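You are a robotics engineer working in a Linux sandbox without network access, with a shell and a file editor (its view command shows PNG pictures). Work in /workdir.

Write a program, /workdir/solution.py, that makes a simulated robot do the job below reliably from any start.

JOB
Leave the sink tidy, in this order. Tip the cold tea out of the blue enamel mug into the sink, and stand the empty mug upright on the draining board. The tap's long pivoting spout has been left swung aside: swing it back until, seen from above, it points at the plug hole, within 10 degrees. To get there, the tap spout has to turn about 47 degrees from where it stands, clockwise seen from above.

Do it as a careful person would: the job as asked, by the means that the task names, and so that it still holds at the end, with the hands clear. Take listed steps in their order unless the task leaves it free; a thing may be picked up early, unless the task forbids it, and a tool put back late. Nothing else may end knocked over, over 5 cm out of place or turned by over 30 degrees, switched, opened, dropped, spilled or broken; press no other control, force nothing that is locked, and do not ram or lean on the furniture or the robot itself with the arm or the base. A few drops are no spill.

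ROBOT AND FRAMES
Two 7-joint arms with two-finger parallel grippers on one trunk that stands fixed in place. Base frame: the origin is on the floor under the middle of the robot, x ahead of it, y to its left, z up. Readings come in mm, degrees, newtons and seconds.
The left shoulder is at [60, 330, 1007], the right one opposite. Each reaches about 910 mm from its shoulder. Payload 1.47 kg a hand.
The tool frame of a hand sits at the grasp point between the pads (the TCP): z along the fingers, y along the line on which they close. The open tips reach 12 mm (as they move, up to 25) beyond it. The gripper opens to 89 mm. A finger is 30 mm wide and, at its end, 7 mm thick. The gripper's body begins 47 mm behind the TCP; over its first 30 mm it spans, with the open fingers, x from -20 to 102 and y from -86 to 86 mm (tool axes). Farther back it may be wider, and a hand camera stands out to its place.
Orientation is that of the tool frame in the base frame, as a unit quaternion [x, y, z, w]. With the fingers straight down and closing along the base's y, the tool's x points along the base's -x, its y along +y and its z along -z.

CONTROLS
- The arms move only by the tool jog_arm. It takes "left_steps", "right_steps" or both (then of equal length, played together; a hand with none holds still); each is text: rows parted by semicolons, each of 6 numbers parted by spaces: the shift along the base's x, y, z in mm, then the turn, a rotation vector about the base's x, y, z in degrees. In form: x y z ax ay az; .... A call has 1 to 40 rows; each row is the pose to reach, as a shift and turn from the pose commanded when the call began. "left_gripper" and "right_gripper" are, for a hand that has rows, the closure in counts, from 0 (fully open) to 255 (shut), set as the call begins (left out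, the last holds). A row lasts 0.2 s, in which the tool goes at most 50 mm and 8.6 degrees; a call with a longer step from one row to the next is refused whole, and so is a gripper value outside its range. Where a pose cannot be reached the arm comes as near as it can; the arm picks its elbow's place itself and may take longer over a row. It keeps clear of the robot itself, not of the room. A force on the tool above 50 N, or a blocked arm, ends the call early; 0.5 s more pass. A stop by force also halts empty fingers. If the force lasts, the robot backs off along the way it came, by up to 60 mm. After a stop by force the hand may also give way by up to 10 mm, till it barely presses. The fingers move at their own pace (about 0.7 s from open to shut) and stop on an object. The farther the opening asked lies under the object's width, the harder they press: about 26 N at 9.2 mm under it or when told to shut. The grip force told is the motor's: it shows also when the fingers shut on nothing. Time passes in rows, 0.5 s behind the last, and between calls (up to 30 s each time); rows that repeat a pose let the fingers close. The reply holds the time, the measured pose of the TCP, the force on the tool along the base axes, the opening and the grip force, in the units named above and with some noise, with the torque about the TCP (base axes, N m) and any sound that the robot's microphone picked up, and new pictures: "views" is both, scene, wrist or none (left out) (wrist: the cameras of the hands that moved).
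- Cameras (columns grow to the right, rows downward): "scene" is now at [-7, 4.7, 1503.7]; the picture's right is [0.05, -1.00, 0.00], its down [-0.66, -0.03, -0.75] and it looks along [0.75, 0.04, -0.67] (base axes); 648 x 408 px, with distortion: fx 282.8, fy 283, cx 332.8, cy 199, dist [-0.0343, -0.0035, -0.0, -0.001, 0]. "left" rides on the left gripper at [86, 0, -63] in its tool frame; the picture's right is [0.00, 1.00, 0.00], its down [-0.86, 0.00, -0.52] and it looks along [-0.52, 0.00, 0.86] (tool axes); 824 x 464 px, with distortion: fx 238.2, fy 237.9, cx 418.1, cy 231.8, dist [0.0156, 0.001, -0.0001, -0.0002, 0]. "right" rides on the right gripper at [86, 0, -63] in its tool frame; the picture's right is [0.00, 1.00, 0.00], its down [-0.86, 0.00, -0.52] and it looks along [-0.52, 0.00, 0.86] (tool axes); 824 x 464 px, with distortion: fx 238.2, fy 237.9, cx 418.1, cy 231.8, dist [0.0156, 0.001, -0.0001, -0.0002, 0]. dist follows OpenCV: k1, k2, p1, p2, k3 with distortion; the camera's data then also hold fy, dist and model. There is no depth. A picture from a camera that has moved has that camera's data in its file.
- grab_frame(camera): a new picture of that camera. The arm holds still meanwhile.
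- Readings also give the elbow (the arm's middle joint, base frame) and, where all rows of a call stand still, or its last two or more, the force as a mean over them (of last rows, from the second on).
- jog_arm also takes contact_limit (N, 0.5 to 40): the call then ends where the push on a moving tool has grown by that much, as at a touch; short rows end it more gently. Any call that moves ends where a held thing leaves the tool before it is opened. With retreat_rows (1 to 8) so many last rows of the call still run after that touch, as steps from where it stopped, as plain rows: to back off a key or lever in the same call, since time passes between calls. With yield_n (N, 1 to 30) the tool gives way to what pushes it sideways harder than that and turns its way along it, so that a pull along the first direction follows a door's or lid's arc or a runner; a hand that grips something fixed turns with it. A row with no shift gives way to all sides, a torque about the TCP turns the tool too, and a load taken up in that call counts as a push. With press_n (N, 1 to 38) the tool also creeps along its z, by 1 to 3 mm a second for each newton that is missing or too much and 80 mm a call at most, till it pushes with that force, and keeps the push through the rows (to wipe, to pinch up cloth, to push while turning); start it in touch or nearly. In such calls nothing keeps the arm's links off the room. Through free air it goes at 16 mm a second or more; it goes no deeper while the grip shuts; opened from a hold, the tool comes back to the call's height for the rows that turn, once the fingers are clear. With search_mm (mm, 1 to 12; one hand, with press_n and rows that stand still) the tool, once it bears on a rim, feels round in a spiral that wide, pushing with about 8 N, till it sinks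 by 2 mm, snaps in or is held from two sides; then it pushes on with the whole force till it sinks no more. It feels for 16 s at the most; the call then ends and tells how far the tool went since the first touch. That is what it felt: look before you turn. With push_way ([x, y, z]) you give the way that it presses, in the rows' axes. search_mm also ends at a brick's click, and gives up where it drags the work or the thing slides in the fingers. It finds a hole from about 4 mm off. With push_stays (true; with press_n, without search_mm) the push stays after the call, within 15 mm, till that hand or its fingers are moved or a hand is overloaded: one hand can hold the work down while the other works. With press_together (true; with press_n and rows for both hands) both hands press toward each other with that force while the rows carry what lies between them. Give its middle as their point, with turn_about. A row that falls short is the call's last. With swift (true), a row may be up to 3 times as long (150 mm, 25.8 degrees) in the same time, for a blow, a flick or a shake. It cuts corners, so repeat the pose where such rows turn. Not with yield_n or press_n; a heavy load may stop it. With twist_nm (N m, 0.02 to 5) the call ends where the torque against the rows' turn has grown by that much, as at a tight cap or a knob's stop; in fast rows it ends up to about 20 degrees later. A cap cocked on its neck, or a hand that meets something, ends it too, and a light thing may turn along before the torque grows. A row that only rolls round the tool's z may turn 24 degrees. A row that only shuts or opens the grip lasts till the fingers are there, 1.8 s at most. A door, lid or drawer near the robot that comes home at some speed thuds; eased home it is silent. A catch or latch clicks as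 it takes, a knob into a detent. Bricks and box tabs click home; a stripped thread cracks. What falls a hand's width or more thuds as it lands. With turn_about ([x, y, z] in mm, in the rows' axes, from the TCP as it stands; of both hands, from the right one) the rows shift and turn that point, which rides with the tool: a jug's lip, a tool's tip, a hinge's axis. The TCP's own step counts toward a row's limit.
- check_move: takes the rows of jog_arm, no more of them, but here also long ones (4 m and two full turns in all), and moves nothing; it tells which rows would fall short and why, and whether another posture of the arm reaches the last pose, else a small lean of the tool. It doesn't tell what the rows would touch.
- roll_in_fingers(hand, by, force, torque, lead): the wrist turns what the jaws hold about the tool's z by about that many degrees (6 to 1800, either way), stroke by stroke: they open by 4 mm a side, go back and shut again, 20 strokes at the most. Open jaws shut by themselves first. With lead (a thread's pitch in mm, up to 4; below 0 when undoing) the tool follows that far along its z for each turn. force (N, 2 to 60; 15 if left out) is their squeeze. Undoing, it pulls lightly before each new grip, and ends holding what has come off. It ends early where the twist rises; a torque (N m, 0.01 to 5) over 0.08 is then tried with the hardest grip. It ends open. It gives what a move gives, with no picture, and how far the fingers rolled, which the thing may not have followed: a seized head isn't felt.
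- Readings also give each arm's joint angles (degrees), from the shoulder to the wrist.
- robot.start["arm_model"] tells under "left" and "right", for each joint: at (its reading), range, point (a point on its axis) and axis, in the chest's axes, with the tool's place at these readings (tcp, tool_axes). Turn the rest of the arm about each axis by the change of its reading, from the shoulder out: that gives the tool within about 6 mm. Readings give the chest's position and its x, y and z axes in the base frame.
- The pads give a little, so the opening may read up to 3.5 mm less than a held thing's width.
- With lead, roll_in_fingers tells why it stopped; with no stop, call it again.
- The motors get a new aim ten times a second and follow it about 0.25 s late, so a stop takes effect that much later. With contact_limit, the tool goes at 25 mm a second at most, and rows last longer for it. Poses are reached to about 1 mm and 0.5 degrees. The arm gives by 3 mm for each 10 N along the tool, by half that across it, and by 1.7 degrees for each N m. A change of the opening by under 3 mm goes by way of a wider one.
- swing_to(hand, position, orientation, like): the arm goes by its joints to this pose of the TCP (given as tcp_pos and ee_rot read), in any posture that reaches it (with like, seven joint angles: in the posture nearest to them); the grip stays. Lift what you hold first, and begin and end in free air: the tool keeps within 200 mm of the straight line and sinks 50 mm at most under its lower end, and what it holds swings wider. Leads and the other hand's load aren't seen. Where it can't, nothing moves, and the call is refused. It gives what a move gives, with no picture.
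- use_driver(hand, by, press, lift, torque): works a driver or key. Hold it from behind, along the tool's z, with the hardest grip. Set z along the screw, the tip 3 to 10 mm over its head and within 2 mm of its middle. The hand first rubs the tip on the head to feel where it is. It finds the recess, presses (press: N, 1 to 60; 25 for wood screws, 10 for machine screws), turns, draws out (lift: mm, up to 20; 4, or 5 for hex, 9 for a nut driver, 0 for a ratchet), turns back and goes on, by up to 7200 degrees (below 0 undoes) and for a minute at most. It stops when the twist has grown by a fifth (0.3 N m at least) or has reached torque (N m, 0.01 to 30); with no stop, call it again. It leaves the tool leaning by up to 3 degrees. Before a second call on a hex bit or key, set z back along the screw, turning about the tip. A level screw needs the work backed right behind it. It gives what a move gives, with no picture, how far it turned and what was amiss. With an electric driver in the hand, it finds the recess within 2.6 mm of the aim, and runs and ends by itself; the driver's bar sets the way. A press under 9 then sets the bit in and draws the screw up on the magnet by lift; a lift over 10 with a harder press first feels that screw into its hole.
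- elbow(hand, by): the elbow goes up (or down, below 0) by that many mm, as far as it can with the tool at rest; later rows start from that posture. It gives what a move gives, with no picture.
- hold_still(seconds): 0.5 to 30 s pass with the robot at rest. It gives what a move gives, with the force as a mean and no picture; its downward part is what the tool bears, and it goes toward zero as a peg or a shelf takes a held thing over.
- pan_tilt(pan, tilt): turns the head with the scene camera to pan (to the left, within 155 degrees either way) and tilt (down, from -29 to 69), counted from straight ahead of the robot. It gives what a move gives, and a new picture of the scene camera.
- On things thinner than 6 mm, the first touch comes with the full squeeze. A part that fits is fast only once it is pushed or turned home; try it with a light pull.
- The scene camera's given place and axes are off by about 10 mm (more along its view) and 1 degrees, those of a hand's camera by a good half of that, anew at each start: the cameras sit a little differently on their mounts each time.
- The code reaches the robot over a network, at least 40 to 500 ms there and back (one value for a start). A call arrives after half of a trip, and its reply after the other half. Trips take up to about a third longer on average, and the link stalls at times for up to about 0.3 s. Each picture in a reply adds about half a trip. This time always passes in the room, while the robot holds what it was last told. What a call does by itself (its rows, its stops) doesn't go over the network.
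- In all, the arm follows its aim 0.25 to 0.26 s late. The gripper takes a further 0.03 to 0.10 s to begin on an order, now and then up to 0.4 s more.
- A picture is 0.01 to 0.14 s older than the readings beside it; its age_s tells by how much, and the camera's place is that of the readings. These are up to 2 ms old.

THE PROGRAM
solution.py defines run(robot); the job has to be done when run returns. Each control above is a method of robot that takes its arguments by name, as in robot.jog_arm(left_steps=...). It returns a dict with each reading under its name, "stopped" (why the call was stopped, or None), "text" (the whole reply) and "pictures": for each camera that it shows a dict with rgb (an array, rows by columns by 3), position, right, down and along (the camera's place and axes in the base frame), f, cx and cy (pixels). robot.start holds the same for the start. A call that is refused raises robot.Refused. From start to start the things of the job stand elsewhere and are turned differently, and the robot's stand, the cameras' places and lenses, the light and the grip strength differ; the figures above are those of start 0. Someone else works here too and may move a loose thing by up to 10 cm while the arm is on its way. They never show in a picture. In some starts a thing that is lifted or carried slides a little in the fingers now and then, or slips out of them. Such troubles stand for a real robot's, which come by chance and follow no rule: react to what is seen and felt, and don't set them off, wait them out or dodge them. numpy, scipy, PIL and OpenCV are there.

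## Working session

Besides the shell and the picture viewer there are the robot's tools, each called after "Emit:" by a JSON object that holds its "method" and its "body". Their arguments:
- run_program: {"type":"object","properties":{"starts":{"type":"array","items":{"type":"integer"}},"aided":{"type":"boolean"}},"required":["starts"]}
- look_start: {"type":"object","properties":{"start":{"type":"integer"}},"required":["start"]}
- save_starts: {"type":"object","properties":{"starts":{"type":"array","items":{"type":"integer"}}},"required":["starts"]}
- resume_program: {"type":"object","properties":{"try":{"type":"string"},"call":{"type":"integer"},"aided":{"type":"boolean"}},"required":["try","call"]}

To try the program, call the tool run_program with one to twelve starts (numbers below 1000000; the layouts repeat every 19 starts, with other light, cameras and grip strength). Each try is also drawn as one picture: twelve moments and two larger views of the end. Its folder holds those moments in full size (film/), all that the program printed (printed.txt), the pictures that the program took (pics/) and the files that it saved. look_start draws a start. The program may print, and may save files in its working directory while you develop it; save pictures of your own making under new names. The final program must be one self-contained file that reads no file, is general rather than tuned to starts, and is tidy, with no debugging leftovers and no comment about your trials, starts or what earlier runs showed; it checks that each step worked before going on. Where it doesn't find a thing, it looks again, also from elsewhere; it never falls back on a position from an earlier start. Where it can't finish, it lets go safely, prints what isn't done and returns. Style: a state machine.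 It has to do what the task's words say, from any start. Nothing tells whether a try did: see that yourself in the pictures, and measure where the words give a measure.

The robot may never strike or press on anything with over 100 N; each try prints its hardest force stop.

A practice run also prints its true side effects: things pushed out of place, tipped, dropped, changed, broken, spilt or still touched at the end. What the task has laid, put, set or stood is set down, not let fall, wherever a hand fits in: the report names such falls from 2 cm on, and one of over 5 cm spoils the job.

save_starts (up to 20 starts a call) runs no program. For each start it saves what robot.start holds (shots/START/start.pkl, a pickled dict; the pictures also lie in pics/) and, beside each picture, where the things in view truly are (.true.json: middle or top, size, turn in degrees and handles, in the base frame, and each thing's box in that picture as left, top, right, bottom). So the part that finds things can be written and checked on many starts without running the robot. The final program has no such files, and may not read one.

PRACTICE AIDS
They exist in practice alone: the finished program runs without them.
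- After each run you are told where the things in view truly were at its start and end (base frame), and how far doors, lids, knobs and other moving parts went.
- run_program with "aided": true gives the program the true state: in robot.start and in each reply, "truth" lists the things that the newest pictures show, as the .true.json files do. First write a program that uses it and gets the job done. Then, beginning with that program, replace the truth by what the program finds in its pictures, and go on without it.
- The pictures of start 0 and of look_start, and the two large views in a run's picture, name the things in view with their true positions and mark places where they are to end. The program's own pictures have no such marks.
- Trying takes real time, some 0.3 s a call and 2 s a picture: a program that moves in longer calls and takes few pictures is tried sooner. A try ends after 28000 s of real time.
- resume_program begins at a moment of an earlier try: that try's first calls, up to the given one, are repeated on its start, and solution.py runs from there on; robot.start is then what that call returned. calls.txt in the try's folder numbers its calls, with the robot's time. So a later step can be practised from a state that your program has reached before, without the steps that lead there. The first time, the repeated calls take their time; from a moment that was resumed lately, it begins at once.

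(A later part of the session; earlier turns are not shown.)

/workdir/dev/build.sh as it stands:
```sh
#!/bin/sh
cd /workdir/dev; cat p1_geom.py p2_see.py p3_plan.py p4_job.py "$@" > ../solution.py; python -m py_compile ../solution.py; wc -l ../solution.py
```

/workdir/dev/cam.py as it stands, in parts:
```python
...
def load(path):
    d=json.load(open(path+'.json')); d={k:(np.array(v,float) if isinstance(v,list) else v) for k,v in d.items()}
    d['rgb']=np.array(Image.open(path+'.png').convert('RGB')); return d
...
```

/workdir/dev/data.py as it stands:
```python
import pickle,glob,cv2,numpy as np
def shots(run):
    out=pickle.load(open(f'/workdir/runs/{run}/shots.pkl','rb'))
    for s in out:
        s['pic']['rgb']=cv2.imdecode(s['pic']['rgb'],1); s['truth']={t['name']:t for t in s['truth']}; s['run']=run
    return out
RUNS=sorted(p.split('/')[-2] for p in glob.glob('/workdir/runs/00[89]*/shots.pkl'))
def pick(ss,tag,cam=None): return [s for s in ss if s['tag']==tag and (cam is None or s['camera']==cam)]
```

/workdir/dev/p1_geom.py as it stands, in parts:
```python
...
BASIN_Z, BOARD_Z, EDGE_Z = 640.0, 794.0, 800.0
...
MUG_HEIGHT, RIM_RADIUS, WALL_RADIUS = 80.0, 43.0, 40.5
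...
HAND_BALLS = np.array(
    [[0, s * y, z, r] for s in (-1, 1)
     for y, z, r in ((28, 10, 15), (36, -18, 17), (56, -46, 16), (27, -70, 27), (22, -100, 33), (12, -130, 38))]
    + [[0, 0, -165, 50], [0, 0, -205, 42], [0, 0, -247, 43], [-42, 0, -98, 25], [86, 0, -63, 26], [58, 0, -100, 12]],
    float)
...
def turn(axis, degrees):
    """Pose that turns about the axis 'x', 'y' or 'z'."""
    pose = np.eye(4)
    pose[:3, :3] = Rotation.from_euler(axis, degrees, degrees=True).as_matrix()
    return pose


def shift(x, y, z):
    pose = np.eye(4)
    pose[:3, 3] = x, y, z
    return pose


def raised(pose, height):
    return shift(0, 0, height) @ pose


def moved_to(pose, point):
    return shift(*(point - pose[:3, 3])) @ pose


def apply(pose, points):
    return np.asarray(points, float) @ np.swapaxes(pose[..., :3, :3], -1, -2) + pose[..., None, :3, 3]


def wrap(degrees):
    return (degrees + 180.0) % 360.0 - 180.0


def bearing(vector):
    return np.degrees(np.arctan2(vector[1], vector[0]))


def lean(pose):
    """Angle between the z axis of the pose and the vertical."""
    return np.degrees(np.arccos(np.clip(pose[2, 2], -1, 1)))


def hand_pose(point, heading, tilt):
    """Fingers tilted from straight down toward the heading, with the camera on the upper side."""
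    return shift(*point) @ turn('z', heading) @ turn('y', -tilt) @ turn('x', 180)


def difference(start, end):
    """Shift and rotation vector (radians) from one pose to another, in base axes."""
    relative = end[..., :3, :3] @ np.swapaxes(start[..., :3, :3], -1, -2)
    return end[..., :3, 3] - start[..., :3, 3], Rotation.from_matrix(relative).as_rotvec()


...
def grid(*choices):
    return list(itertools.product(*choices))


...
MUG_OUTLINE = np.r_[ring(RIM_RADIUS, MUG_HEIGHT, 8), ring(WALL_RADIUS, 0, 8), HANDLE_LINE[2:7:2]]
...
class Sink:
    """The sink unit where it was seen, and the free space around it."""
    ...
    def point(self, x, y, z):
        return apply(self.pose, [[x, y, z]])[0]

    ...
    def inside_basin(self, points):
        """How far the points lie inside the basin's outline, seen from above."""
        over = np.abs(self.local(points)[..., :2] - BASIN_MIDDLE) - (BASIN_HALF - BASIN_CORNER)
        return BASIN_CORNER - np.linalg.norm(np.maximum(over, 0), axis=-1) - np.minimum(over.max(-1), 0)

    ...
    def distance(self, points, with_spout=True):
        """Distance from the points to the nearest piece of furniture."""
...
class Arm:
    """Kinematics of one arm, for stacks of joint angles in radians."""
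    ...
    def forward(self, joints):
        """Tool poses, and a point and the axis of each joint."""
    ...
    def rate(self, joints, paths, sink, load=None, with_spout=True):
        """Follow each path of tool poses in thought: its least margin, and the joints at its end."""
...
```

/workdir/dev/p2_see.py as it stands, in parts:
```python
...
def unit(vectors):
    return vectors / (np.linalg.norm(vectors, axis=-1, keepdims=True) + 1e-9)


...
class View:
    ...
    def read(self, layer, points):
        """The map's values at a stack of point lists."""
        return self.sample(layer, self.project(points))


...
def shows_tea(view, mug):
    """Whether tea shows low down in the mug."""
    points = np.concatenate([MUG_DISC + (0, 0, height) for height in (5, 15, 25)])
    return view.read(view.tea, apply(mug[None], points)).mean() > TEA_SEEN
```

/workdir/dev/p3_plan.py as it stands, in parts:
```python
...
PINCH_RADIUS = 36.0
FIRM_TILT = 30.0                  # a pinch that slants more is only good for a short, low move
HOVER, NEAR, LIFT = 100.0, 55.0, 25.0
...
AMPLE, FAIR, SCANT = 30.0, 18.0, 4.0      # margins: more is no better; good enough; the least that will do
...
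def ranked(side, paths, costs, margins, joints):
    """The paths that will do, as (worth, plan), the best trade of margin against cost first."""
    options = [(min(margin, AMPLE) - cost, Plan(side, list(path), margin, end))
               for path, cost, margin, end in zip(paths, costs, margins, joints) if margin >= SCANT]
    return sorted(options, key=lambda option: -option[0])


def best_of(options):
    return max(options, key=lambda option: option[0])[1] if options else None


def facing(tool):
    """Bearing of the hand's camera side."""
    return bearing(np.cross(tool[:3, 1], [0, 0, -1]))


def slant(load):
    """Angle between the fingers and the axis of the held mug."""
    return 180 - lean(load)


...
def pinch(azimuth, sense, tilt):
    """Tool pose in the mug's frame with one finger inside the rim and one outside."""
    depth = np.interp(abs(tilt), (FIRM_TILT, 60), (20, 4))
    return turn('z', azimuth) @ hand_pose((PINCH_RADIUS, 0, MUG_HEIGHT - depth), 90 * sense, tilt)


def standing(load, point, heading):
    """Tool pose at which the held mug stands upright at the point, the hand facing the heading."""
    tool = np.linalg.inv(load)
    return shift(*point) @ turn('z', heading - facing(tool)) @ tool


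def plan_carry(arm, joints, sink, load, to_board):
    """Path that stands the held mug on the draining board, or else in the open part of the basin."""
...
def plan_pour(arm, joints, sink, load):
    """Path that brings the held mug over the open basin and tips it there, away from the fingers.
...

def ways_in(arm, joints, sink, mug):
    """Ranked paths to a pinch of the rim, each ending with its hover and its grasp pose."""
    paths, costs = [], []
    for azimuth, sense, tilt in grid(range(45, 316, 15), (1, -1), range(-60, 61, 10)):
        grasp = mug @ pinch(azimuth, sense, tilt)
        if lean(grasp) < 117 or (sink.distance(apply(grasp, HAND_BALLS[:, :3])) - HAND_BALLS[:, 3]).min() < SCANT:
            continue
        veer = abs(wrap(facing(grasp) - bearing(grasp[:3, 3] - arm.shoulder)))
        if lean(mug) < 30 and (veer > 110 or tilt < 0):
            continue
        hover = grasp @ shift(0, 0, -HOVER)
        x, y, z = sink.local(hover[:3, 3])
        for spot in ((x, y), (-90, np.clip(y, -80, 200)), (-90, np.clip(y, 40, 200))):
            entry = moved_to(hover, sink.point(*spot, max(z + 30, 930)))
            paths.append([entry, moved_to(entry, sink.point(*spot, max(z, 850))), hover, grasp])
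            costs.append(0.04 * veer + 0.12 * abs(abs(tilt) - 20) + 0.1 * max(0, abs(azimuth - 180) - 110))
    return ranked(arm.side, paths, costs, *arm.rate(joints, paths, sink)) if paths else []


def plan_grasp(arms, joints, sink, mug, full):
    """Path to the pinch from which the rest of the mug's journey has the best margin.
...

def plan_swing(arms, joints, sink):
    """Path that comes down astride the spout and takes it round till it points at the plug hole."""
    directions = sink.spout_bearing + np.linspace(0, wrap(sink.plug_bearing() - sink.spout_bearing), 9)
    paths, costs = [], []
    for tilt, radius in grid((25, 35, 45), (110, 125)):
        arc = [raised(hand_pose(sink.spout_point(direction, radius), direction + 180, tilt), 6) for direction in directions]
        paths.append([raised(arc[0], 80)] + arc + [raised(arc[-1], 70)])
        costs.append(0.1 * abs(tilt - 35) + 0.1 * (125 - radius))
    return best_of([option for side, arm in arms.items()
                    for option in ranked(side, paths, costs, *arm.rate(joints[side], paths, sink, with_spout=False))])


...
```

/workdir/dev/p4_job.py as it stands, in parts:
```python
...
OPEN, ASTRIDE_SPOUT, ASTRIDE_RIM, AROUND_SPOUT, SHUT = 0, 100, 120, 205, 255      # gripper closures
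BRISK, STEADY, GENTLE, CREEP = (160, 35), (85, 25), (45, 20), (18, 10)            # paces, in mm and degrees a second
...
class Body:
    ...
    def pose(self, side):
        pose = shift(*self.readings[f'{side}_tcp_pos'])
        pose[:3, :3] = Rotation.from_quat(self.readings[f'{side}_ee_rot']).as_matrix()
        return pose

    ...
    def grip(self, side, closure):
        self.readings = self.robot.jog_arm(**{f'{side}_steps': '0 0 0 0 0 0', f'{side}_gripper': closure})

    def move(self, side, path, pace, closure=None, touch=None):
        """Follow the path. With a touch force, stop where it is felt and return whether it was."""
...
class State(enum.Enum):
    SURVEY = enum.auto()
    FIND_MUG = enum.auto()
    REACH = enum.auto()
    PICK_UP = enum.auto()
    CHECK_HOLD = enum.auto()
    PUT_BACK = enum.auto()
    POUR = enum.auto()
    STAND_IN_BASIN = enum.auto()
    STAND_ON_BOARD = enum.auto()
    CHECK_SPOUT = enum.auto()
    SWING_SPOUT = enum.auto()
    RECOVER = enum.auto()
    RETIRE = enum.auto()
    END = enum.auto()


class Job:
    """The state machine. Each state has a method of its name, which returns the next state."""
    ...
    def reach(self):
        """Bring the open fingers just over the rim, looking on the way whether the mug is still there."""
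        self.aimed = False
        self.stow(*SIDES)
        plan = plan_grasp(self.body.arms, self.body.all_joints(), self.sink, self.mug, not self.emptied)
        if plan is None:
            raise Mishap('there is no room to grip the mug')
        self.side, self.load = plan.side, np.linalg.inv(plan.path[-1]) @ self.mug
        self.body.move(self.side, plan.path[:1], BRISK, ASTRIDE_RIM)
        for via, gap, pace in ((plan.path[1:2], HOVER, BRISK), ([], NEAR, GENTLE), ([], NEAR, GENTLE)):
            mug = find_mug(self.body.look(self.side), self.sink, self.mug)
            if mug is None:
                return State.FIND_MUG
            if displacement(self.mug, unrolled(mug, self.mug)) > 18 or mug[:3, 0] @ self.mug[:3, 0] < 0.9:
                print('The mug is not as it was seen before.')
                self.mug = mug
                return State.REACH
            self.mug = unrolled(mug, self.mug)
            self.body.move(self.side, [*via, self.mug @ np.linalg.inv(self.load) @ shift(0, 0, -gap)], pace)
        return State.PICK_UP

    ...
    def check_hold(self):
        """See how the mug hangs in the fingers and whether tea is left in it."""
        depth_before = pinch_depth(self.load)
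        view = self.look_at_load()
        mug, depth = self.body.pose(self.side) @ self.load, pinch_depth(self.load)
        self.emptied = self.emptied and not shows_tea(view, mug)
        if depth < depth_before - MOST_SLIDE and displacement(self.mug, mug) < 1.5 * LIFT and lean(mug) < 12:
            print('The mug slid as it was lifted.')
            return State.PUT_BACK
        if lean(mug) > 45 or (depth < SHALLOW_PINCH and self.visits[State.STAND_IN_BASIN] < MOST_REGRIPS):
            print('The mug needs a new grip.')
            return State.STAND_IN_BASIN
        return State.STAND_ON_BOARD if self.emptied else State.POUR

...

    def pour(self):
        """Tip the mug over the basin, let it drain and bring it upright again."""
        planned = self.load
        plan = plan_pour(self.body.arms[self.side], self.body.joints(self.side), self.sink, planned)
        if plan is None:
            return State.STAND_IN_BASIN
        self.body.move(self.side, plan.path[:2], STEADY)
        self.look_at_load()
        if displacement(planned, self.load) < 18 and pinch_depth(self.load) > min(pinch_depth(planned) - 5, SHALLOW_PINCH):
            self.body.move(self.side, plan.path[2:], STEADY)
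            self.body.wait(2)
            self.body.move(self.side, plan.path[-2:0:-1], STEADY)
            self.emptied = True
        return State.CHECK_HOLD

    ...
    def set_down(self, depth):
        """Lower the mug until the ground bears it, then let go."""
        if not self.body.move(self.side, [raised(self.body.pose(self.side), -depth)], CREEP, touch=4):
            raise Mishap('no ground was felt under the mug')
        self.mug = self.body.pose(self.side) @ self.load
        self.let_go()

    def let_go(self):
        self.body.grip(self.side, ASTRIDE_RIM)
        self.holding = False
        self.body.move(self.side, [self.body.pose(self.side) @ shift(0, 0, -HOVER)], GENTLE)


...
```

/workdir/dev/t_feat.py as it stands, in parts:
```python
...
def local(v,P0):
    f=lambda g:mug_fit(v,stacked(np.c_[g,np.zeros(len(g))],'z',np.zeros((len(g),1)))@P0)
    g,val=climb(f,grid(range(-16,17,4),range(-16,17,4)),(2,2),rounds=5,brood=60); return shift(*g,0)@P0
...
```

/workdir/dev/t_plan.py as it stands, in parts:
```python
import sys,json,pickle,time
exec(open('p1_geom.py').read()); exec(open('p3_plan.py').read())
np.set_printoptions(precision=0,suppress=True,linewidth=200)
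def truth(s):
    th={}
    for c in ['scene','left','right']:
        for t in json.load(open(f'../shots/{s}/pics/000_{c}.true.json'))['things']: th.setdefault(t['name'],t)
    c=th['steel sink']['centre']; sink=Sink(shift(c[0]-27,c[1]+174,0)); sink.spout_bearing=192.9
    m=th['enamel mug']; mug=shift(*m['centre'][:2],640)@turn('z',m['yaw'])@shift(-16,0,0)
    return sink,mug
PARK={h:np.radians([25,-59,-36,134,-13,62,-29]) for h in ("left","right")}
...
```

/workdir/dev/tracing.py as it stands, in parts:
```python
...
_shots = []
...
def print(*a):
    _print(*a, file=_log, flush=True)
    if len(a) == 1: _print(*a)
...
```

View /tmp/ly.png

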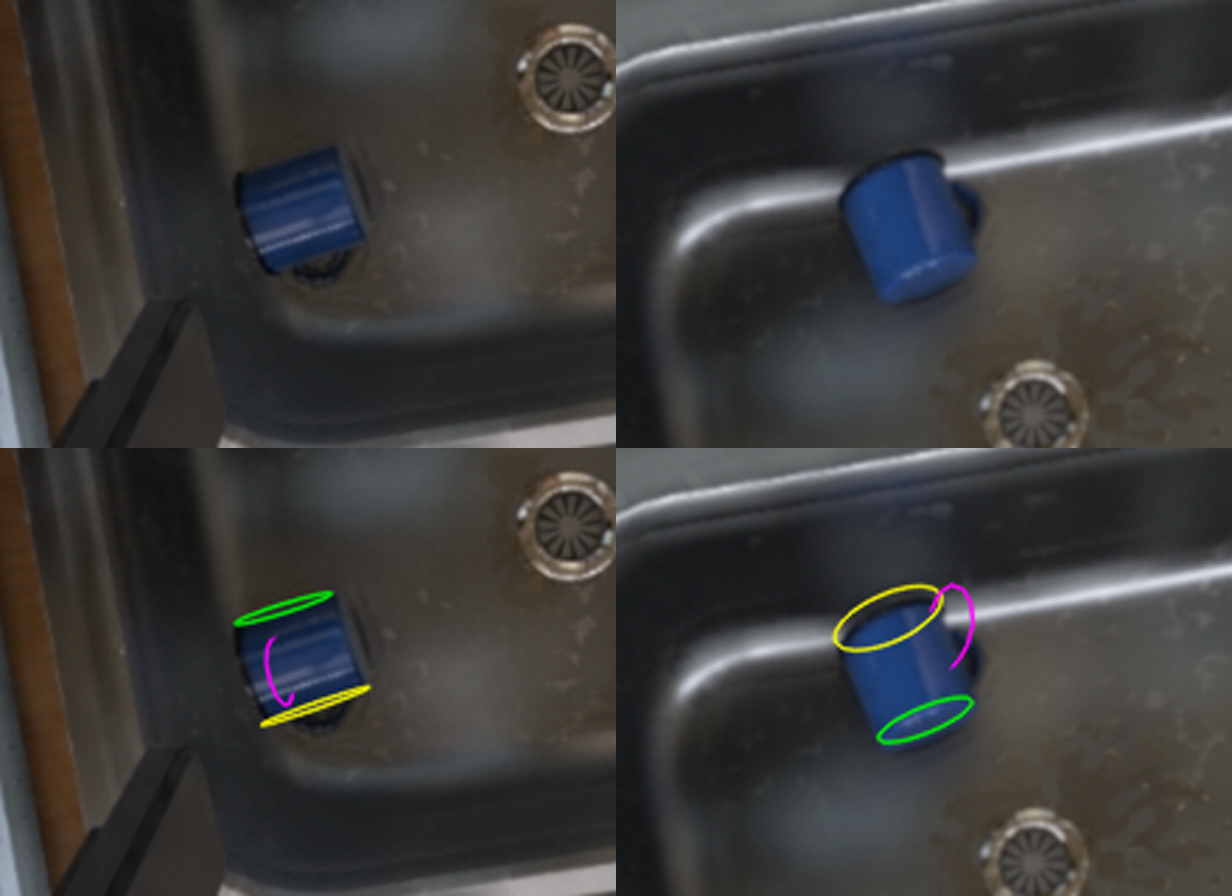

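```bash
cd /workdir/dev; ./build.sh tracing.py
```

```text
1095 ../solution.py
```

Emit:
{"method": "run_program", "body": {"starts": [102,118,120,122,123,124,125,126,127,128,129,130], "aided": false}}

```text
start 102: the program ran to its end; ended at 131 s after 56 calls; force stops 0; side effects: none; picture: runs/015_start102/film.png
truly, at the start (base frame, mm): enamel mug middle [760.0, 299.0, 680.0], turned 69.0 degrees; steel sink middle [697.0, 25.0, 762.0], turned -90.0 degrees; draining board top [625.0, -305.0, 794.0], turned -90.0 degrees; tap spout middle [795.0, 42.0, 961.0], turned to 40.0 degrees (shut 0.0, open 40.0)
truly, at the end (base frame, mm): enamel mug middle [573.0, -226.0, 834.0], turned 24.0 degrees; steel sink middle [697.0, 25.0, 762.0], turned -90.0 degrees; draining board top [625.0, -305.0, 794.0], turned -90.0 degrees; tap spout middle [808.0, 109.0, 961.0], turned to -7.0 degrees (shut 0.0, open 40.0)
truly, parts that move: tap spout turns from 0 (shut) to 40 (open) degrees: 40 at the start, -7 to 40.7 on the way, -7 at the end; tap lever turns from 0 (shut) to 80 (open) degrees: -0 at the start, -0 to -0 on the way, -0 at the end; sink drawer slides from 0 (shut) to 330 (open) mm: 0 at the start, 0 to 0 on the way, 0 at the end; hand gel pump slides from 0 (shut) to 12 (open) mm: -0 at the start, -0 to -0 on the way, -0 at the end; foam soap pump slides from 0 (shut) to 14 (open) mm: -0 at the start, -0 to -0 on the way, -0 at the end
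The sink is tidy.

start 118: the program ran to its end; ended at 144 s after 57 calls; force stops 0; side effects: none; picture: runs/015_start118/film.png
truly, at the start (base frame, mm): enamel mug middle [480.0, 143.0, 680.0], turned 175.0 degrees; steel sink middle [597.0, -25.0, 762.0], turned -90.0 degrees; draining board top [525.0, -355.0, 794.0], turned -90.0 degrees; tap spout middle [695.0, -8.0, 961.0], turned to 40.0 degrees (shut 0.0, open 40.0)
truly, at the end (base frame, mm): enamel mug middle [481.0, -280.0, 834.0], turned 146.0 degrees; steel sink middle [597.0, -25.0, 762.0], turned -90.0 degrees; draining board top [525.0, -355.0, 794.0], turned -90.0 degrees; tap spout middle [707.0, 58.0, 961.0], turned to -6.3 degrees (shut 0.0, open 40.0); hand gel pump middle [814.0, -379.0, 1019.0], slid to -0.0 (shut 0.0, open 12.0)
truly, parts that move: tap spout turns from 0 (shut) to 40 (open) degrees: 40 at the start, -6.3 to 40.1 on the way, -6.3 at the end; hand gel pump slides from 0 (shut) to 12 (open) mm: -0 at the start, -0 to -0 on the way, -0 at the end; tap lever turns from 0 (shut) to 80 (open) degrees: -0 at the start, -0 to -0 on the way, -0 at the end; stickered sink door turns from 0 (shut) to 88 (open) degrees: 0 at the start, 0 to 0 on the way, 0 at the end; sink drawer slides from 0 (shut) to 330 (open) mm: 0 at the start, 0 to 0 on the way, 0 at the end; foam soap pump slides from 0 (shut) to 14 (open) mm: -0 at the start, -0 to -0 on the way, -0 at the end
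The sink is tidy.

start 120: the program ran to its end; ended at 128 s after 56 calls; force stops 0; side effects: none; picture: runs/015_start120/film.png
truly, at the start (base frame, mm): enamel mug middle [657.0, -30.0, 680.0], turned -32.0 degrees; steel sink middle [647.0, -25.0, 762.0], turned -90.0 degrees; draining board top [575.0, -355.0, 794.0], turned -90.0 degrees; tap spout middle [745.0, -8.0, 961.0], turned to 40.0 degrees (shut 0.0, open 40.0)
truly, at the end (base frame, mm): enamel mug middle [584.0, -371.0, 834.0], turned -57.0 degrees; steel sink middle [647.0, -25.0, 762.0], turned -90.0 degrees; draining board top [575.0, -355.0, 794.0], turned -90.0 degrees; tap spout middle [756.0, 56.0, 961.0], turned to -4.7 degrees (shut 0.0, open 40.0)
truly, parts that move: tap spout turns from 0 (shut) to 40 (open) degrees: 40 at the start, -4.7 to 40 on the way, -4.7 at the end; tap lever turns from 0 (shut) to 80 (open) degrees: -0 at the start, -0 to -0 on the way, -0 at the end; sink drawer slides from 0 (shut) to 330 (open) mm: 0 at the start, 0 to 0 on the way, 0 at the end; centre sink door turns from 0 (shut) to 100 (open) degrees: 0 at the start, 0 to 0 on the way, 0 at the end; hand gel pump slides from 0 (shut) to 12 (open) mm: -0 at the start, -0 to -0 on the way, -0 at the end; foam soap pump slides from 0 (shut) to 14 (open) mm: -0 at the start, -0 to -0 on the way, -0 at the end
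The sink is tidy.

start 122: the program ran to its end; ended at 131 s after 56 calls; force stops 0; side effects: none; picture: runs/015_start122/film.png
truly, at the start (base frame, mm): enamel mug middle [717.0, 37.0, 680.0], turned -85.0 degrees; steel sink middle [697.0, -25.0, 762.0], turned -90.0 degrees; draining board top [625.0, -355.0, 794.0], turned -90.0 degrees; tap spout middle [795.0, -8.0, 961.0], turned to 40.0 degrees (shut 0.0, open 40.0)
truly, at the end (base frame, mm): enamel mug middle [617.0, -375.0, 834.0], turned -122.0 degrees; steel sink middle [697.0, -25.0, 762.0], turned -90.0 degrees; draining board top [625.0, -355.0, 794.0], turned -90.0 degrees; tap spout middle [806.0, 56.0, 961.0], turned to -5.0 degrees (shut 0.0, open 40.0)
truly, parts that move: tap spout turns from 0 (shut) to 40 (open) degrees: 40 at the start, -5 to 40.1 on the way, -5 at the end; tap lever turns from 0 (shut) to 80 (open) degrees: -0 at the start, -0 to -0 on the way, -0 at the end; sink drawer slides from 0 (shut) to 330 (open) mm: 0 at the start, 0 to 0 on the way, 0 at the end; hand gel pump slides from 0 (shut) to 12 (open) mm: -0 at the start, -0 to -0 on the way, -0 at the end; foam soap pump slides from 0 (shut) to 14 (open) mm: -0 at the start, -0 to -0 on the way, -0 at the end
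The sink is tidy.

start 123: the program ran to its end; ended at 122 s after 56 calls; force stops 0; side effects: none; picture: runs/015_start123/film.png
truly, at the start (base frame, mm): enamel mug middle [629.0, 50.0, 680.0], turned 14.0 degrees; steel sink middle [647.0, 25.0, 762.0], turned -90.0 degrees; draining board top [575.0, -305.0, 794.0], turned -90.0 degrees; tap spout middle [745.0, 42.0, 961.0], turned to 40.0 degrees (shut 0.0, open 40.0)
truly, at the end (base frame, mm): enamel mug middle [556.0, -276.0, 834.0], turned -14.0 degrees; steel sink middle [647.0, 25.0, 762.0], turned -90.0 degrees; draining board top [575.0, -305.0, 794.0], turned -90.0 degrees; tap spout middle [755.0, 105.0, 961.0], turned to -3.8 degrees (shut 0.0, open 40.0)
truly, parts that move: tap spout turns from 0 (shut) to 40 (open) degrees: 40 at the start, -3.8 to 40.3 on the way, -3.8 at the end; tap lever turns from 0 (shut) to 80 (open) degrees: -0 at the start, -0 to -0 on the way, -0 at the end; sink drawer slides from 0 (shut) to 330 (open) mm: 0 at the start, 0 to 0 on the way, 0 at the end; centre sink door turns from 0 (shut) to 100 (open) degrees: 0 at the start, 0 to 0 on the way, 0 at the end; hand gel pump slides from 0 (shut) to 12 (open) mm: -0 at the start, -0 to -0 on the way, -0 at the end; foam soap pump slides from 0 (shut) to 14 (open) mm: -0 at the start, -0 to -0 on the way, -0 at the end
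The sink is tidy.

start 124: the program ran to its end; ended at 139 s after 57 calls; force stops 0; side effects: none; picture: runs/015_start124/film.png
truly, at the start (base frame, mm): enamel mug middle [539.0, 13.0, 680.0], turned -165.0 degrees; steel sink middle [697.0, 25.0, 762.0], turned -90.0 degrees; draining board top [625.0, -305.0, 794.0], turned -90.0 degrees; tap spout middle [795.0, 42.0, 961.0], turned to 40.0 degrees (shut 0.0, open 40.0)
truly, at the end (base frame, mm): enamel mug middle [542.0, -248.0, 834.0], turned -143.0 degrees; steel sink middle [697.0, 25.0, 762.0], turned -90.0 degrees; draining board top [625.0, -305.0, 794.0], turned -90.0 degrees; tap spout middle [807.0, 108.0, 961.0], turned to -6.4 degrees (shut 0.0, open 40.0)
truly, parts that move: tap spout turns from 0 (shut) to 40 (open) degrees: 40 at the start, -6.4 to 40.4 on the way, -6.4 at the end; tap lever turns from 0 (shut) to 80 (open) degrees: -0 at the start, -0 to -0 on the way, -0 at the end; sink drawer slides from 0 (shut) to 330 (open) mm: 0 at the start, 0 to 0 on the way, 0 at the end; centre sink door turns from 0 (shut) to 100 (open) degrees: 0 at the start, 0 to 0 on the way, 0 at the end; hand gel pump slides from 0 (shut) to 12 (open) mm: -0 at the start, -0 to -0 on the way, -0 at the end; foam soap pump slides from 0 (shut) to 14 (open) mm: -0 at the start, -0 to -0 on the way, -0 at the end
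The sink is tidy.

start 125: the program ran to its end; ended at 138 s after 59 calls; force stops 0; side effects: none; picture: runs/015_start125/film.png
truly, at the start (base frame, mm): enamel mug middle [763.0, 194.0, 680.0], turned 72.0 degrees; steel sink middle [647.0, 75.0, 762.0], turned -90.0 degrees; draining board top [575.0, -255.0, 794.0], turned -90.0 degrees; tap spout middle [745.0, 92.0, 961.0], turned to 40.0 degrees (shut 0.0, open 40.0)
truly, at the end (base frame, mm): enamel mug middle [580.0, -211.0, 834.0], turned 52.0 degrees; steel sink middle [647.0, 75.0, 762.0], turned -90.0 degrees; draining board top [575.0, -255.0, 794.0], turned -90.0 degrees; tap spout middle [756.0, 156.0, 961.0], turned to -4.9 degrees (shut 0.0, open 40.0)
truly, parts that move: tap spout turns from 0 (shut) to 40 (open) degrees: 40 at the start, -4.9 to 40 on the way, -4.9 at the end; tap lever turns from 0 (shut) to 80 (open) degrees: -0 at the start, -0 to -0 on the way, -0 at the end; sink drawer slides from 0 (shut) to 330 (open) mm: 0 at the start, 0 to 0 on the way, 0 at the end; hand gel pump slides from 0 (shut) to 12 (open) mm: -0 at the start, -0 to -0 on the way, -0 at the end; foam soap pump slides from 0 (shut) to 14 (open) mm: -0 at the start, -0 to -0 on the way, -0 at the end
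The sink is tidy.

start 126: the program ran to its end; ended at 135 s after 59 calls; force stops 0; side effects: none; picture: runs/015_start126/film.png
truly, at the start (base frame, mm): enamel mug middle [519.0, 118.0, 680.0], turned 164.0 degrees; steel sink middle [647.0, 75.0, 762.0], turned -90.0 degrees; draining board top [575.0, -255.0, 794.0], turned -90.0 degrees; tap spout middle [745.0, 92.0, 961.0], turned to 40.0 degrees (shut 0.0, open 40.0)
truly, at the end (base frame, mm): enamel mug middle [566.0, -245.0, 834.0], turned 105.0 degrees; steel sink middle [647.0, 75.0, 762.0], turned -90.0 degrees; draining board top [575.0, -255.0, 794.0], turned -90.0 degrees; tap spout middle [756.0, 156.0, 961.0], turned to -4.8 degrees (shut 0.0, open 40.0)
truly, parts that move: tap spout turns from 0 (shut) to 40 (open) degrees: 40 at the start, -4.8 to 40 on the way, -4.8 at the end; tap lever turns from 0 (shut) to 80 (open) degrees: -0 at the start, -0 to -0 on the way, -0 at the end; sink drawer slides from 0 (shut) to 330 (open) mm: 0 at the start, 0 to 0 on the way, 0 at the end; centre sink door turns from 0 (shut) to 100 (open) degrees: 0 at the start, 0 to 0 on the way, 0 at the end; hand gel pump slides from 0 (shut) to 12 (open) mm: -0 at the start, -0 to -0 on the way, -0 at the end; foam soap pump slides from 0 (shut) to 14 (open) mm: -0 at the start, -0 to -0 on the way, -0 at the end
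The sink is tidy.

start 127: the program ran to its end; ended at 137 s after 59 calls; force stops 0; side effects: none; picture: runs/015_start127/film.png
truly, at the start (base frame, mm): enamel mug middle [672.0, 5.0, 680.0], turned -21.0 degrees; steel sink middle [697.0, 75.0, 762.0], turned -90.0 degrees; draining board top [625.0, -255.0, 794.0], turned -90.0 degrees; tap spout middle [795.0, 92.0, 961.0], turned to 40.0 degrees (shut 0.0, open 40.0)
truly, at the end (base frame, mm): enamel mug middle [611.0, -226.0, 834.0], turned -27.0 degrees; steel sink middle [697.0, 75.0, 762.0], turned -90.0 degrees; draining board top [625.0, -255.0, 794.0], turned -90.0 degrees; tap spout middle [807.0, 158.0, 961.0], turned to -6.3 degrees (shut 0.0, open 40.0)
truly, parts that move: tap spout turns from 0 (shut) to 40 (open) degrees: 40 at the start, -6.3 to 40.1 on the way, -6.3 at the end; tap lever turns from 0 (shut) to 80 (open) degrees: -0 at the start, -0 to -0 on the way, -0 at the end; sink drawer slides from 0 (shut) to 330 (open) mm: 0 at the start, 0 to 0 on the way, 0 at the end; centre sink door turns from 0 (shut) to 100 (open) degrees: 0 at the start, 0 to 0 on the way, 0 at the end; hand gel pump slides from 0 (shut) to 12 (open) mm: -0 at the start, -0 to -0 on the way, -0 at the end; foam soap pump slides from 0 (shut) to 14 (open) mm: -0 at the start, -0 to -0 on the way, -0 at the end
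The sink is tidy.

start 128: the program ran to its end; ended at 128 s after 57 calls; force stops 0; side effects: none; picture: runs/015_start128/film.png
truly, at the start (base frame, mm): enamel mug middle [781.0, 109.0, 680.0], turned -169.0 degrees; steel sink middle [697.0, 25.0, 762.0], turned -90.0 degrees; draining board top [625.0, -305.0, 794.0], turned -90.0 degrees; tap spout middle [795.0, 42.0, 961.0], turned to 40.0 degrees (shut 0.0, open 40.0)
truly, at the end (base frame, mm): enamel mug middle [555.0, -231.0, 834.0], turned 132.0 degrees; steel sink middle [697.0, 25.0, 762.0], turned -90.0 degrees; draining board top [625.0, -305.0, 794.0], turned -90.0 degrees; tap spout middle [807.0, 108.0, 961.0], turned to -6.4 degrees (shut 0.0, open 40.0)
truly, parts that move: tap spout turns from 0 (shut) to 40 (open) degrees: 40 at the start, -6.4 to 40.8 on the way, -6.4 at the end; tap lever turns from 0 (shut) to 80 (open) degrees: -0 at the start, -0 to -0 on the way, -0 at the end; sink drawer slides from 0 (shut) to 330 (open) mm: 0 at the start, 0 to 0 on the way, 0 at the end; hand gel pump slides from 0 (shut) to 12 (open) mm: -0 at the start, -0 to -0 on the way, -0 at the end; foam soap pump slides from 0 (shut) to 14 (open) mm: -0 at the start, -0 to -0 on the way, -0 at the end
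The sink is tidy.

start 129: the program ran to its end; ended at 140 s after 56 calls; force stops 0; side effects: none; picture: runs/015_start129/film.png
truly, at the start (base frame, mm): enamel mug middle [726.0, 160.0, 680.0], turned -64.0 degrees; steel sink middle [597.0, 25.0, 762.0], turned -90.0 degrees; draining board top [525.0, -305.0, 794.0], turned -90.0 degrees; tap spout middle [695.0, 42.0, 961.0], turned to 40.0 degrees (shut 0.0, open 40.0)
truly, at the end (base frame, mm): enamel mug middle [521.0, -287.0, 834.0], turned -88.0 degrees; steel sink middle [597.0, 25.0, 762.0], turned -90.0 degrees; draining board top [525.0, -305.0, 794.0], turned -90.0 degrees; tap spout middle [705.0, 105.0, 961.0], turned to -4.2 degrees (shut 0.0, open 40.0)
truly, parts that move: tap spout turns from 0 (shut) to 40 (open) degrees: 40 at the start, -4.2 to 40 on the way, -4.2 at the end; tap lever turns from 0 (shut) to 80 (open) degrees: -0 at the start, -0 to -0 on the way, -0 at the end; sink drawer slides from 0 (shut) to 330 (open) mm: 0 at the start, 0 to 0 on the way, 0 at the end; hand gel pump slides from 0 (shut) to 12 (open) mm: -0 at the start, -0 to -0 on the way, -0 at the end; foam soap pump slides from 0 (shut) to 14 (open) mm: -0 at the start, -0 to -0 on the way, -0 at the end
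The sink is tidy.

start 130: the program ran to its end; ended at 143 s after 56 calls; force stops 0; side effects: none; picture: runs/015_start130/film.png
truly, at the start (base frame, mm): enamel mug middle [627.0, 71.0, 680.0], turned 127.0 degrees; steel sink middle [647.0, -25.0, 762.0], turned -90.0 degrees; draining board top [575.0, -355.0, 794.0], turned -90.0 degrees; tap spout middle [745.0, -8.0, 961.0], turned to 40.0 degrees (shut 0.0, open 40.0)
truly, at the end (base frame, mm): enamel mug middle [508.0, -274.0, 834.0], turned 84.0 degrees; steel sink middle [647.0, -25.0, 762.0], turned -90.0 degrees; draining board top [575.0, -355.0, 794.0], turned -90.0 degrees; tap spout middle [758.0, 59.0, 961.0], turned to -6.9 degrees (shut 0.0, open 40.0)
truly, parts that move: tap spout turns from 0 (shut) to 40 (open) degrees: 40 at the start, -6.9 to 40 on the way, -6.9 at the end; tap lever turns from 0 (shut) to 80 (open) degrees: -0 at the start, -0 to -0 on the way, -0 at the end; sink drawer slides from 0 (shut) to 330 (open) mm: 0 at the start, 0 to 0 on the way, 0 at the end; centre sink door turns from 0 (shut) to 100 (open) degrees: 0 at the start, 0 to 0 on the way, 0 at the end; hand gel pump slides from 0 (shut) to 12 (open) mm: -0 at the start, -0 to -0 on the way, -0 at the end; foam soap pump slides from 0 (shut) to 14 (open) mm: -0 at the start, -0 to -0 on the way, -0 at the end
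The sink is tidy.
```

```bash
cd /workdir/dev; export OMP_NUM_THREADS=1; cat > t_lay.py <<'EOF'
exec(open('t_plan.py').read().split("if __name__")[0])
def lying(sink,x,y,h,side):
    return sink.pose@shift(x,y,BASIN_Z+41.7)@turn('z',h)@turn('y',88)@turn('z',side*57)@shift(0,0,-40)
for s in map(int,sys.argv[1:]):
    st=pickle.load(open(f'../shots/{s}/start.pkl','rb')); arms={h:Arm(st,h) for h in PARK}
    sink,mug=truth(s); print('layout',s,sink.pose[:2,3])
    for x,y in ((90,0),(70,-100),(70,100),(0,-120),(0,120)):
        o=[]
        for h in (120,150,180,210,240):
            for side in (1,-1):
                m=lying(sink,x,y,h,side); g=plan_grasp(arms,PARK,sink,m,False)
                o.append('   --   ' if g is None else '%s%2.0f/m%2.0f '%(g.side[0],slant(np.linalg.inv(g.path[-1])@m),g.margin))
            o.append('|')
        print('%4d %4d'%(x,y),''.join(o),flush=True)
EOF
(python t_lay.py 4 13 > /tmp/a.txt &  python t_lay.py 7 1 > /tmp/b.txt; wait); cat /tmp/a.txt /tmp/b.txt
```

```text
layout 4 [570. 149.]
  90    0 l50/m24 l40/m21 |l50/m27 l50/m26 |l50/m28 l40/m28 |r50/m27 r50/m28 |r50/m27 r50/m28 |
  70 -100 l40/m28 l50/m28 |l50/m27 l50/m28 |l50/m28 r50/m28 |r50/m27 r50/m25 |r50/m24 r50/m25 |
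  70  100 l60/m23 l60/m21 |l60/m22 l50/m23 |l50/m28 l50/m27 |l40/m29 l40/m28 |r50/m27 r50/m28 |
   0 -120 l40/m28 l50/m28 |r50/m24 r50/m23 |l60/m25 l60/m24 |r50/m22 r50/m20 |r50/m13 r60/m25 |
   0  120 l60/m13 l60/m20 |l60/m13 l60/m15 |l60/m19 l60/m24 |l50/m28 l50/m27 |l40/m29 l40/m28 |
layout 13 [670. 249.]
  90    0 l40/m24 l40/m24 |l40/m28 l50/m28 |l50/m28 l40/m28 |l40/m29 l40/m28 |l50/m27 l40/m29 |
  70 -100 l40/m28 l40/m27 |l50/m27 l50/m28 |l50/m28 l50/m27 |l50/m25 l40/m25 |l60/m27 l60/m28 |
  70  100 l60/m25 l60/m20 |l50/m24 l50/m23 |l50/m28 l50/m27 |l40/m29 l40/m28 |l30/m25 l30/m26 |
   0 -120 l40/m28 l40/m29 |l50/m15 l60/m14 |l60/m25 l60/m24 |l50/m22 l50/m20 |l60/m20 l60/m22 |
   0  120 l60/m21 l60/m20 |l60/m13 l60/m15 |l60/m20 l60/m13 |l50/m28 l50/m27 |l40/m29 l40/m28 |
layout 7 [670. 199.]
  90    0 l50/m24 l50/m23 |l50/m27 l40/m26 |l50/m28 l40/m28 |l40/m29 l40/m28 |l50/m27 l40/m29 |
  70 -100 l40/m28 l40/m29 |l50/m27 l50/m28 |l50/m28 l50/m27 |r40/m25 l40/m25 |l60/m27 l60/m28 |
  70  100 l60/m25 l60/m20 |l50/m24 l50/m23 |l50/m28 l50/m27 |l40/m29 l40/m28 |l30/m25 l30/m26 |
   0 -120 l40/m28 l40/m29 |l50/m22 l60/m24 |l60/m25 r60/m21 |r50/m22 l50/m20 |r60/m22 r60/m25 |
   0  120 l60/m 8 l60/m20 |l60/m13 l60/m15 |l60/m25 l60/m24 |l50/m28 l50/m27 |l40/m26 l40/m28 |
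layout 1 [620. 249.]
  90    0 l40/m24 l50/m25 |l50/m27 l40/m26 |l50/m28 l40/m28 |l40/m29 l40/m28 |l30/m24 l40/m29 |
  70 -100 l40/m28 l40/m29 |l50/m27 l50/m28 |l50/m28 l50/m27 |r50/m27 r50/m25 |l60/m27 l60/m28 |
  70  100 l60/m25 l60/m20 |l50/m24 l50/m23 |l50/m28 l50/m27 |l40/m29 l40/m28 |l30/m25 l30/m26 |
   0 -120 l40/m28 l40/m29 |l60/m24 l50/m14 |r60/m22 l60/m24 |l50/m22 r50/m20 |l50/m13 l60/m22 |
   0  120 l60/m21 l60/m20 |l60/m14 l60/m15 |l60/m25 l60/m11 |l50/m28 l50/m27 |l40/m29 l40/m28 |
```

```bash
cd /workdir/dev; export OMP_NUM_THREADS=1; cat >> t_see.py <<'EOF'
def tlying(m):
    c,h=np.array(m['centre']),np.array(m['handles'][0]); d=h-c
    perp=turn('z',m['yaw']+90)[:3,0]; z=perp*np.sign(perp@d)*np.sin(np.radians(m['tilt']))+np.array([0,0,np.cos(np.radians(m['tilt']))])
    x=unit(d-(d@z)*z); P=np.eye(4); P[:3,:3]=np.c_[x,np.cross(z,x),z]; P[:3,3]=c
    return P@shift(-16,0,-40)
EOF
cat > t_x.py <<'EOF'
from t_see import *
for r in ('014_start0','014_start3','011_start5'):
    try: ss=shots(r)
    except Exception as e: print(e); continue
    s=[s for s in ss if s['truth'].get('enamel mug',{}).get('tilt',0)>45 and s['tag']=='find_mug'][0]
    m=s['truth']['enamel mug']; P=tlying(m); print(m); print(np.round(P,2).tolist(), Sink(s['sink']).local(apply(P,[[0,0,40]])), bearing(P[:3,2]), np.degrees(np.arcsin(P[2,0])))
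EOF
python t_x.py; grep -n -A12 'hold_still' ../runs/014_start0/calls.txt | tail -32 | head -16; sed -n 30,42p ../runs/014_start3/calls.txt
```

```text
{'name': 'enamel mug', 'centre': [539.0, 423.0, 675.0], 'size': [118.0, 86.0, 80.0], 'yaw': -173.0, 'tilt': 88, 'foot_top_z': [606.0, 743.0], 'handles': [[489.0, 427.0, 646.0]]}
[[-0.85, -0.51, -0.12, 557.54], [-0.09, -0.09, 0.99, 384.71], [-0.51, 0.86, 0.03, 681.8], [0.0, 0.0, 0.0, 1.0]] [[-66.8 230.5 683.2]] 97.00000000000001 -30.813851496665784
{'name': 'enamel mug', 'centre': [724.0, 262.0, 675.0], 'size': [118.0, 86.0, 80.0], 'yaw': -76.0, 'tilt': 88, 'foot_top_z': [606.0, 743.0], 'handles': [[746.0, 217.0, 646.0]]}
[[0.22, -0.1, 0.97, 681.61], [-0.83, 0.51, 0.24, 265.58], [-0.51, -0.86, 0.03, 681.82], [0.0, 0.0, 0.0, 1.0]] [[154.4  77.5 683.2]] 13.999999999999998 -30.905017507171518
{'name': 'enamel mug', 'centre': [531.0, 399.0, 696.0], 'size': [118.0, 86.0, 80.0], 'yaw': -1.0, 'tilt': 88, 'foot_top_z': [628.0, 764.0], 'handles': [[541.0, 409.0, 752.0]]}
[[0.17, 0.98, 0.02, 527.53], [-0.04, -0.01, 1.0, 359.63], [0.98, -0.17, 0.03, 678.86], [0.0, 0.0, 0.0, 1.0]] [[-85.3 254.6 680.3]] 89.00000000000001 79.78607028124112
30:30 66.1 s hold_still
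31-31 69.0 s jog_arm
32-32 70.5 s jog_arm
33-33 73.5 s jog_arm
34:34 75.2 s hold_still
35-35 76.8 s jog_arm
36:36 78.5 s hold_still
37-37 82.1 s jog_arm
38-38 83.8 s swing_to
39-39 86.4 s jog_arm
40-40 86.6 s grab_frame
41-41 89.8 s swing_to
42:42 91.7 s hold_still
43-43 94.3 s jog_arm
44-44 94.5 s grab_frame
45-45 98.8 s swing_to
30 68.0 s hold_still
31 71.6 s jog_arm
32 73.2 s jog_arm
33 76.4 s jog_arm
34 78.2 s hold_still
35 79.8 s jog_arm
36 81.6 s hold_still
37 84.5 s jog_arm
38 87.4 s swing_to
39 90.0 s jog_arm
40 90.3 s grab_frame
41 94.0 s swing_to
42 96.0 s hold_still
```

```bash
cd /workdir/dev; python - <<'EOF'
s=open('p3_plan.py').read()
s=s.replace('''def standing(load, point, heading):''','''def clasp(direction, flip, tilt):
    """Tool pose in the mug's frame with a finger on either side of its body."""
    return hand_pose((0, 0, MUG_HEIGHT / 2 + 0.6 * (90 - tilt)), direction, tilt) @ shift(0, 0, -5) @ turn('z', flip)


def is_clasp(load):
    return np.hypot(*np.linalg.inv(load)[:2, 3]) < PINCH_RADIUS / 2


def standing(load, point, heading):''')
a=s.index('def ways_in('); b=s.index('def plan_swing(')
s=s[:a]+'''def plan_turning(arm, joints, sink, load):
    """Path that brings the clasped, lying mug behind the plug hole, with its mouth toward the robot."""
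    here = arm.forward(joints[None])[0][0]
    mug, paths, costs = here @ load, [], []
    middle = apply(mug, [[0, 0, MUG_HEIGHT / 2]])[0]
    floor = BASIN_Z if sink.inside_basin(middle) > 0 else EDGE_Z + 10
    for (x, y), veer, long_way in grid(((90, 0), (70, -60), (70, 60), (30, 0)), range(-30, 61, 15), (0, 1)):
        angle = wrap(sink.yaw + 180 + veer - bearing(mug[:3, 2]))
        angle -= long_way * 360 * np.sign(angle)
        spots = [sink.point(x, y, floor + RIM_RADIUS + LIFT), sink.point(x, y, BASIN_Z + RIM_RADIUS + LIFT)]
        way = [middle + part * (spots[0] - middle) for part in np.linspace(0, 1, 7)] + spots[1:]
        parts = np.r_[np.linspace(0, 1, 7), 1]
        paths.append([shift(*point) @ turn('z', part * angle) @ shift(*-middle) @ here for point, part in zip(way, parts)])
        costs.append(0.1 * (90 - x) + 0.1 * abs(veer - 15) + 0.01 * abs(angle))
    return best_of(ranked(arm.side, paths, costs, *arm.rate(joints, paths, sink, load)))


def pinches(arm, mug):
    """Tool poses that pinch the mug's rim from above, with their costs."""
    for azimuth, sense, tilt in grid(range(45, 316, 15), (1, -1), range(-60, 61, 10)):
        grasp = mug @ pinch(azimuth, sense, tilt)
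        veer = abs(wrap(facing(grasp) - bearing(grasp[:3, 3] - arm.shoulder)))
        if lean(grasp) > 117 and (lean(mug) > 30 or (veer <= 110 and tilt >= 0)):
            yield grasp, 0.04 * veer + 0.12 * abs(abs(tilt) - 20) + 0.1 * max(0, abs(azimuth - 180) - 110)


def clasps(arm, mug):
    """Tool poses that clasp the lying mug from above, with the handle beyond the finger tips, and their costs."""
    for direction, flip, tilt in grid(range(-65, 66, 10), (0, 180), range(60, 121, 10)):
        grasp = mug @ clasp(direction, flip, tilt)
        if lean(grasp) > 140:
            yield grasp, 0.2 * (180 - lean(grasp)) + 0.02 * abs(wrap(facing(grasp) - bearing(grasp[:3, 3] - arm.shoulder)))


def ways_in(arm, joints, sink, grasps):
    """Ranked paths to the grasps, each ending with its hover and its grasp pose."""
    paths, costs = [], []
    for grasp, cost in grasps:
        if (sink.distance(apply(grasp, HAND_BALLS[:, :3])) - HAND_BALLS[:, 3]).min() < SCANT:
            continue
        hover = grasp @ shift(0, 0, -HOVER)
        x, y, z = sink.local(hover[:3, 3])
        for spot in ((x, y), (-90, np.clip(y, -80, 200)), (-90, np.clip(y, 40, 200))):
            entry = moved_to(hover, sink.point(*spot, max(z + 30, 930)))
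            paths.append([entry, moved_to(entry, sink.point(*spot, max(z, 850))), hover, grasp])
            costs.append(cost)
    return ranked(arm.side, paths, costs, *arm.rate(joints, paths, sink)) if paths else []


def to_the_board(arm, joints, sink, load, full):
    """Margin of the journey to the draining board, by way of pouring if the mug is full."""
    margin = np.inf
    if full:
        pour = plan_pour(arm, joints, sink, load)
        if pour is None:
            return 0
        margin, joints = pour.margin, arm.rate(pour.joints, [pour.path[:0:-1]], sink)[1][0]
    carry = plan_carry(arm, joints, sink, load, True)
    return min(margin, carry.margin) if carry else 0


def plan_grasp(arms, joints, sink, mug, full):
    """Path to the grasp from which the rest of the mug's journey has the best margin.

    Where no firm pinch serves, one is taken by which the mug can be stood in the open basin.
    A fallen mug whose rim is out of reach is clasped, to be turned round.
    """
    def direct(arm, lifted, load):
        return to_the_board(arm, lifted, sink, load, full)

    def restanding(arm, lifted, load):
        plan = plan_carry(arm, lifted, sink, load, False)
        return plan.margin if plan else 0

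    def turning(arm, lifted, load):
        plan = plan_turning(arm, lifted, sink, load)
        return plan.margin if plan else 0

    ways = ((pinches, direct), (pinches, restanding)) if lean(mug) < 30 else ((pinches, restanding), (clasps, turning))
    for grasps, journey in ways:
        options = [option for side, arm in arms.items() for option in ways_in(arm, joints[side], sink, grasps(arm, mug))]
        weighed = []
        for _, plan in sorted(options, key=lambda option: -option[0]):
            arm, grasp = arms[plan.side], plan.path[-1]
            load = np.linalg.inv(grasp) @ mug
            if journey is direct and slant(load) > FIRM_TILT + 1:
                continue
            if any(other.side == plan.side and np.linalg.norm(difference(other.path[-1], grasp)[1]) < 0.3 for _, other in weighed):
                continue
            lifted = arm.rate(plan.joints, [[raised(grasp, LIFT)]], sink)[1][0]
            weighed.append((min(plan.margin, journey(arm, lifted, load)), plan))
            if weighed[-1][0] >= FAIR or len(weighed) == 6:
                break
        if weighed and max(margin for margin, _ in weighed) >= SCANT:
            return best_of(weighed)
    return None


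'''+s[b:]
open('p3_plan.py','w').write(s)
EOF
export OMP_NUM_THREADS=1; cat > t_lay2.py <<'EOF'
exec(open('t_plan.py').read().split("if __name__")[0])
def lying(sink,x,y,h,side):
    return sink.pose@shift(x,y,BASIN_Z+43)@turn('z',h)@turn('y',88)@turn('z',side*59)@shift(0,0,-40)
rng=np.random.default_rng(int(sys.argv[1])); import collections; C=collections.Counter()
for k in range(int(sys.argv[2])):
    s=rng.integers(19)
    st=pickle.load(open(f'../shots/{s}/start.pkl','rb')); arms={h:Arm(st,h) for h in PARK}
    sink,mug=truth(s)
    while True:
        x,y,h=rng.uniform(-170,190),rng.uniform(-270,270),rng.uniform(0,360); m=lying(sink,x,y,h,rng.choice([-1,1]))
        if (sink.inside_basin(apply(m,MUG_OUTLINE))-15).min()>0: break
    t=time.time(); g=plan_grasp(arms,PARK,sink,m,False)
    if g is None: C['none']+=1; print(s,'NONE %.0f %.0f %.0f'%(x,y,h),'t %.1f'%(time.time()-t)); continue
    load=np.linalg.inv(g.path[-1])@m; C['clasp' if is_clasp(load) else 'pinch %.0f'%slant(load)]+=1
print(C)
EOF
(python t_lay2.py 0 40 > /tmp/a.txt &  python t_lay2.py 1 40 > /tmp/b.txt; wait); cat /tmp/a.txt /tmp/b.txt
```

```text
Counter({'clasp': 19, 'pinch 50': 8, 'pinch 60': 8, 'pinch 40': 3, 'pinch 30': 2})
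Counter({'clasp': 17, 'pinch 40': 11, 'pinch 50': 7, 'pinch 60': 3, 'pinch 30': 2})
```

```bash
cd /workdir/dev; python - <<'EOF'
s=open('p4_job.py').read()
s=s.replace("""    POUR = enum.auto()
""","""    TURN_ROUND = enum.auto()
    POUR = enum.auto()
""")
s=s.replace("self.body.move(self.side, plan.path[:1], BRISK, ASTRIDE_RIM)","self.body.move(self.side, plan.path[:1], BRISK, self.astride())")
s=s.replace("""        self.body.grip(self.side, ASTRIDE_RIM)
        self.holding = False""","""        self.body.grip(self.side, self.astride())
        self.holding = False""")
s=s.replace("""    def let_go(self):""","""    def astride(self):
        \"\"\"The closure at which the fingers just clear the mug.\"\"\"
        return OPEN if is_clasp(self.load) else ASTRIDE_RIM

    def let_go(self):""")
s=s.replace("""        self.emptied = self.emptied and not shows_tea(view, mug)
""","""        if is_clasp(self.load):
            return State.TURN_ROUND
        self.emptied = self.emptied and not shows_tea(view, mug)
""")
s=s.replace("""    def pour(self):""","""    def turn_round(self):
        \"\"\"Lay the fallen mug down where its rim can be pinched.\"\"\"
        plan = plan_turning(self.body.arms[self.side], self.body.joints(self.side), self.sink, self.load)
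        if plan is None:
            return State.PUT_BACK
        self.body.move(self.side, plan.path, STEADY)
        self.set_down(2 * LIFT)
        return State.FIND_MUG

    def pour(self):""")
open('p4_job.py','w').write(s)
EOF
cat > resume.py <<'EOF'


# ---- development only: go on from a drop
_init = Job.__init__
def _resumed(self, robot):
    if 'arm_model' not in robot.start:
        robot.start['arm_model'] = ARM_MODEL
    _init(self, robot); self.emptied = True
Job.__init__ = _resumed
MOST_VISITS = 6
Job.check_spout = lambda self: State.END
EOF
python - <<'EOF'
import pickle
st=pickle.load(open('/workdir/shots/0/start.pkl','rb'))
open('/workdir/dev/resume.py','a').write('ARM_MODEL = %r\n'%st['arm_model'])
EOF
cat > truthly.py <<'EOF'


# ---- development only: the lying mug's pose from the truth
def tlying(m):
    c,h=np.array(m['centre']),np.array(m['handles'][0]); d=h-c
    perp=turn('z',m['yaw']+90)[:3,0]; z=perp*np.sign(perp@d)*np.sin(np.radians(m['tilt']))+np.array([0,0,np.cos(np.radians(m['tilt']))])
    x=unit(d-(d@z)*z); P=np.eye(4); P[:3,:3]=np.c_[x,np.cross(z,x),z]; P[:3,3]=c
    return P@shift(-16,0,-40)
_find = find_mug
def find_mug(view, sink, last):
    r = _find(view, sink, last)
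    m = [t for t in _shots[-1]['truth'] if t['name'] == 'enamel mug']
    return tlying(m[0]) if m and m[0]['tilt'] > 45 else r
EOF
./build.sh tracing.py resume.py truthly.py
```

```text
1194 ../solution.py
```

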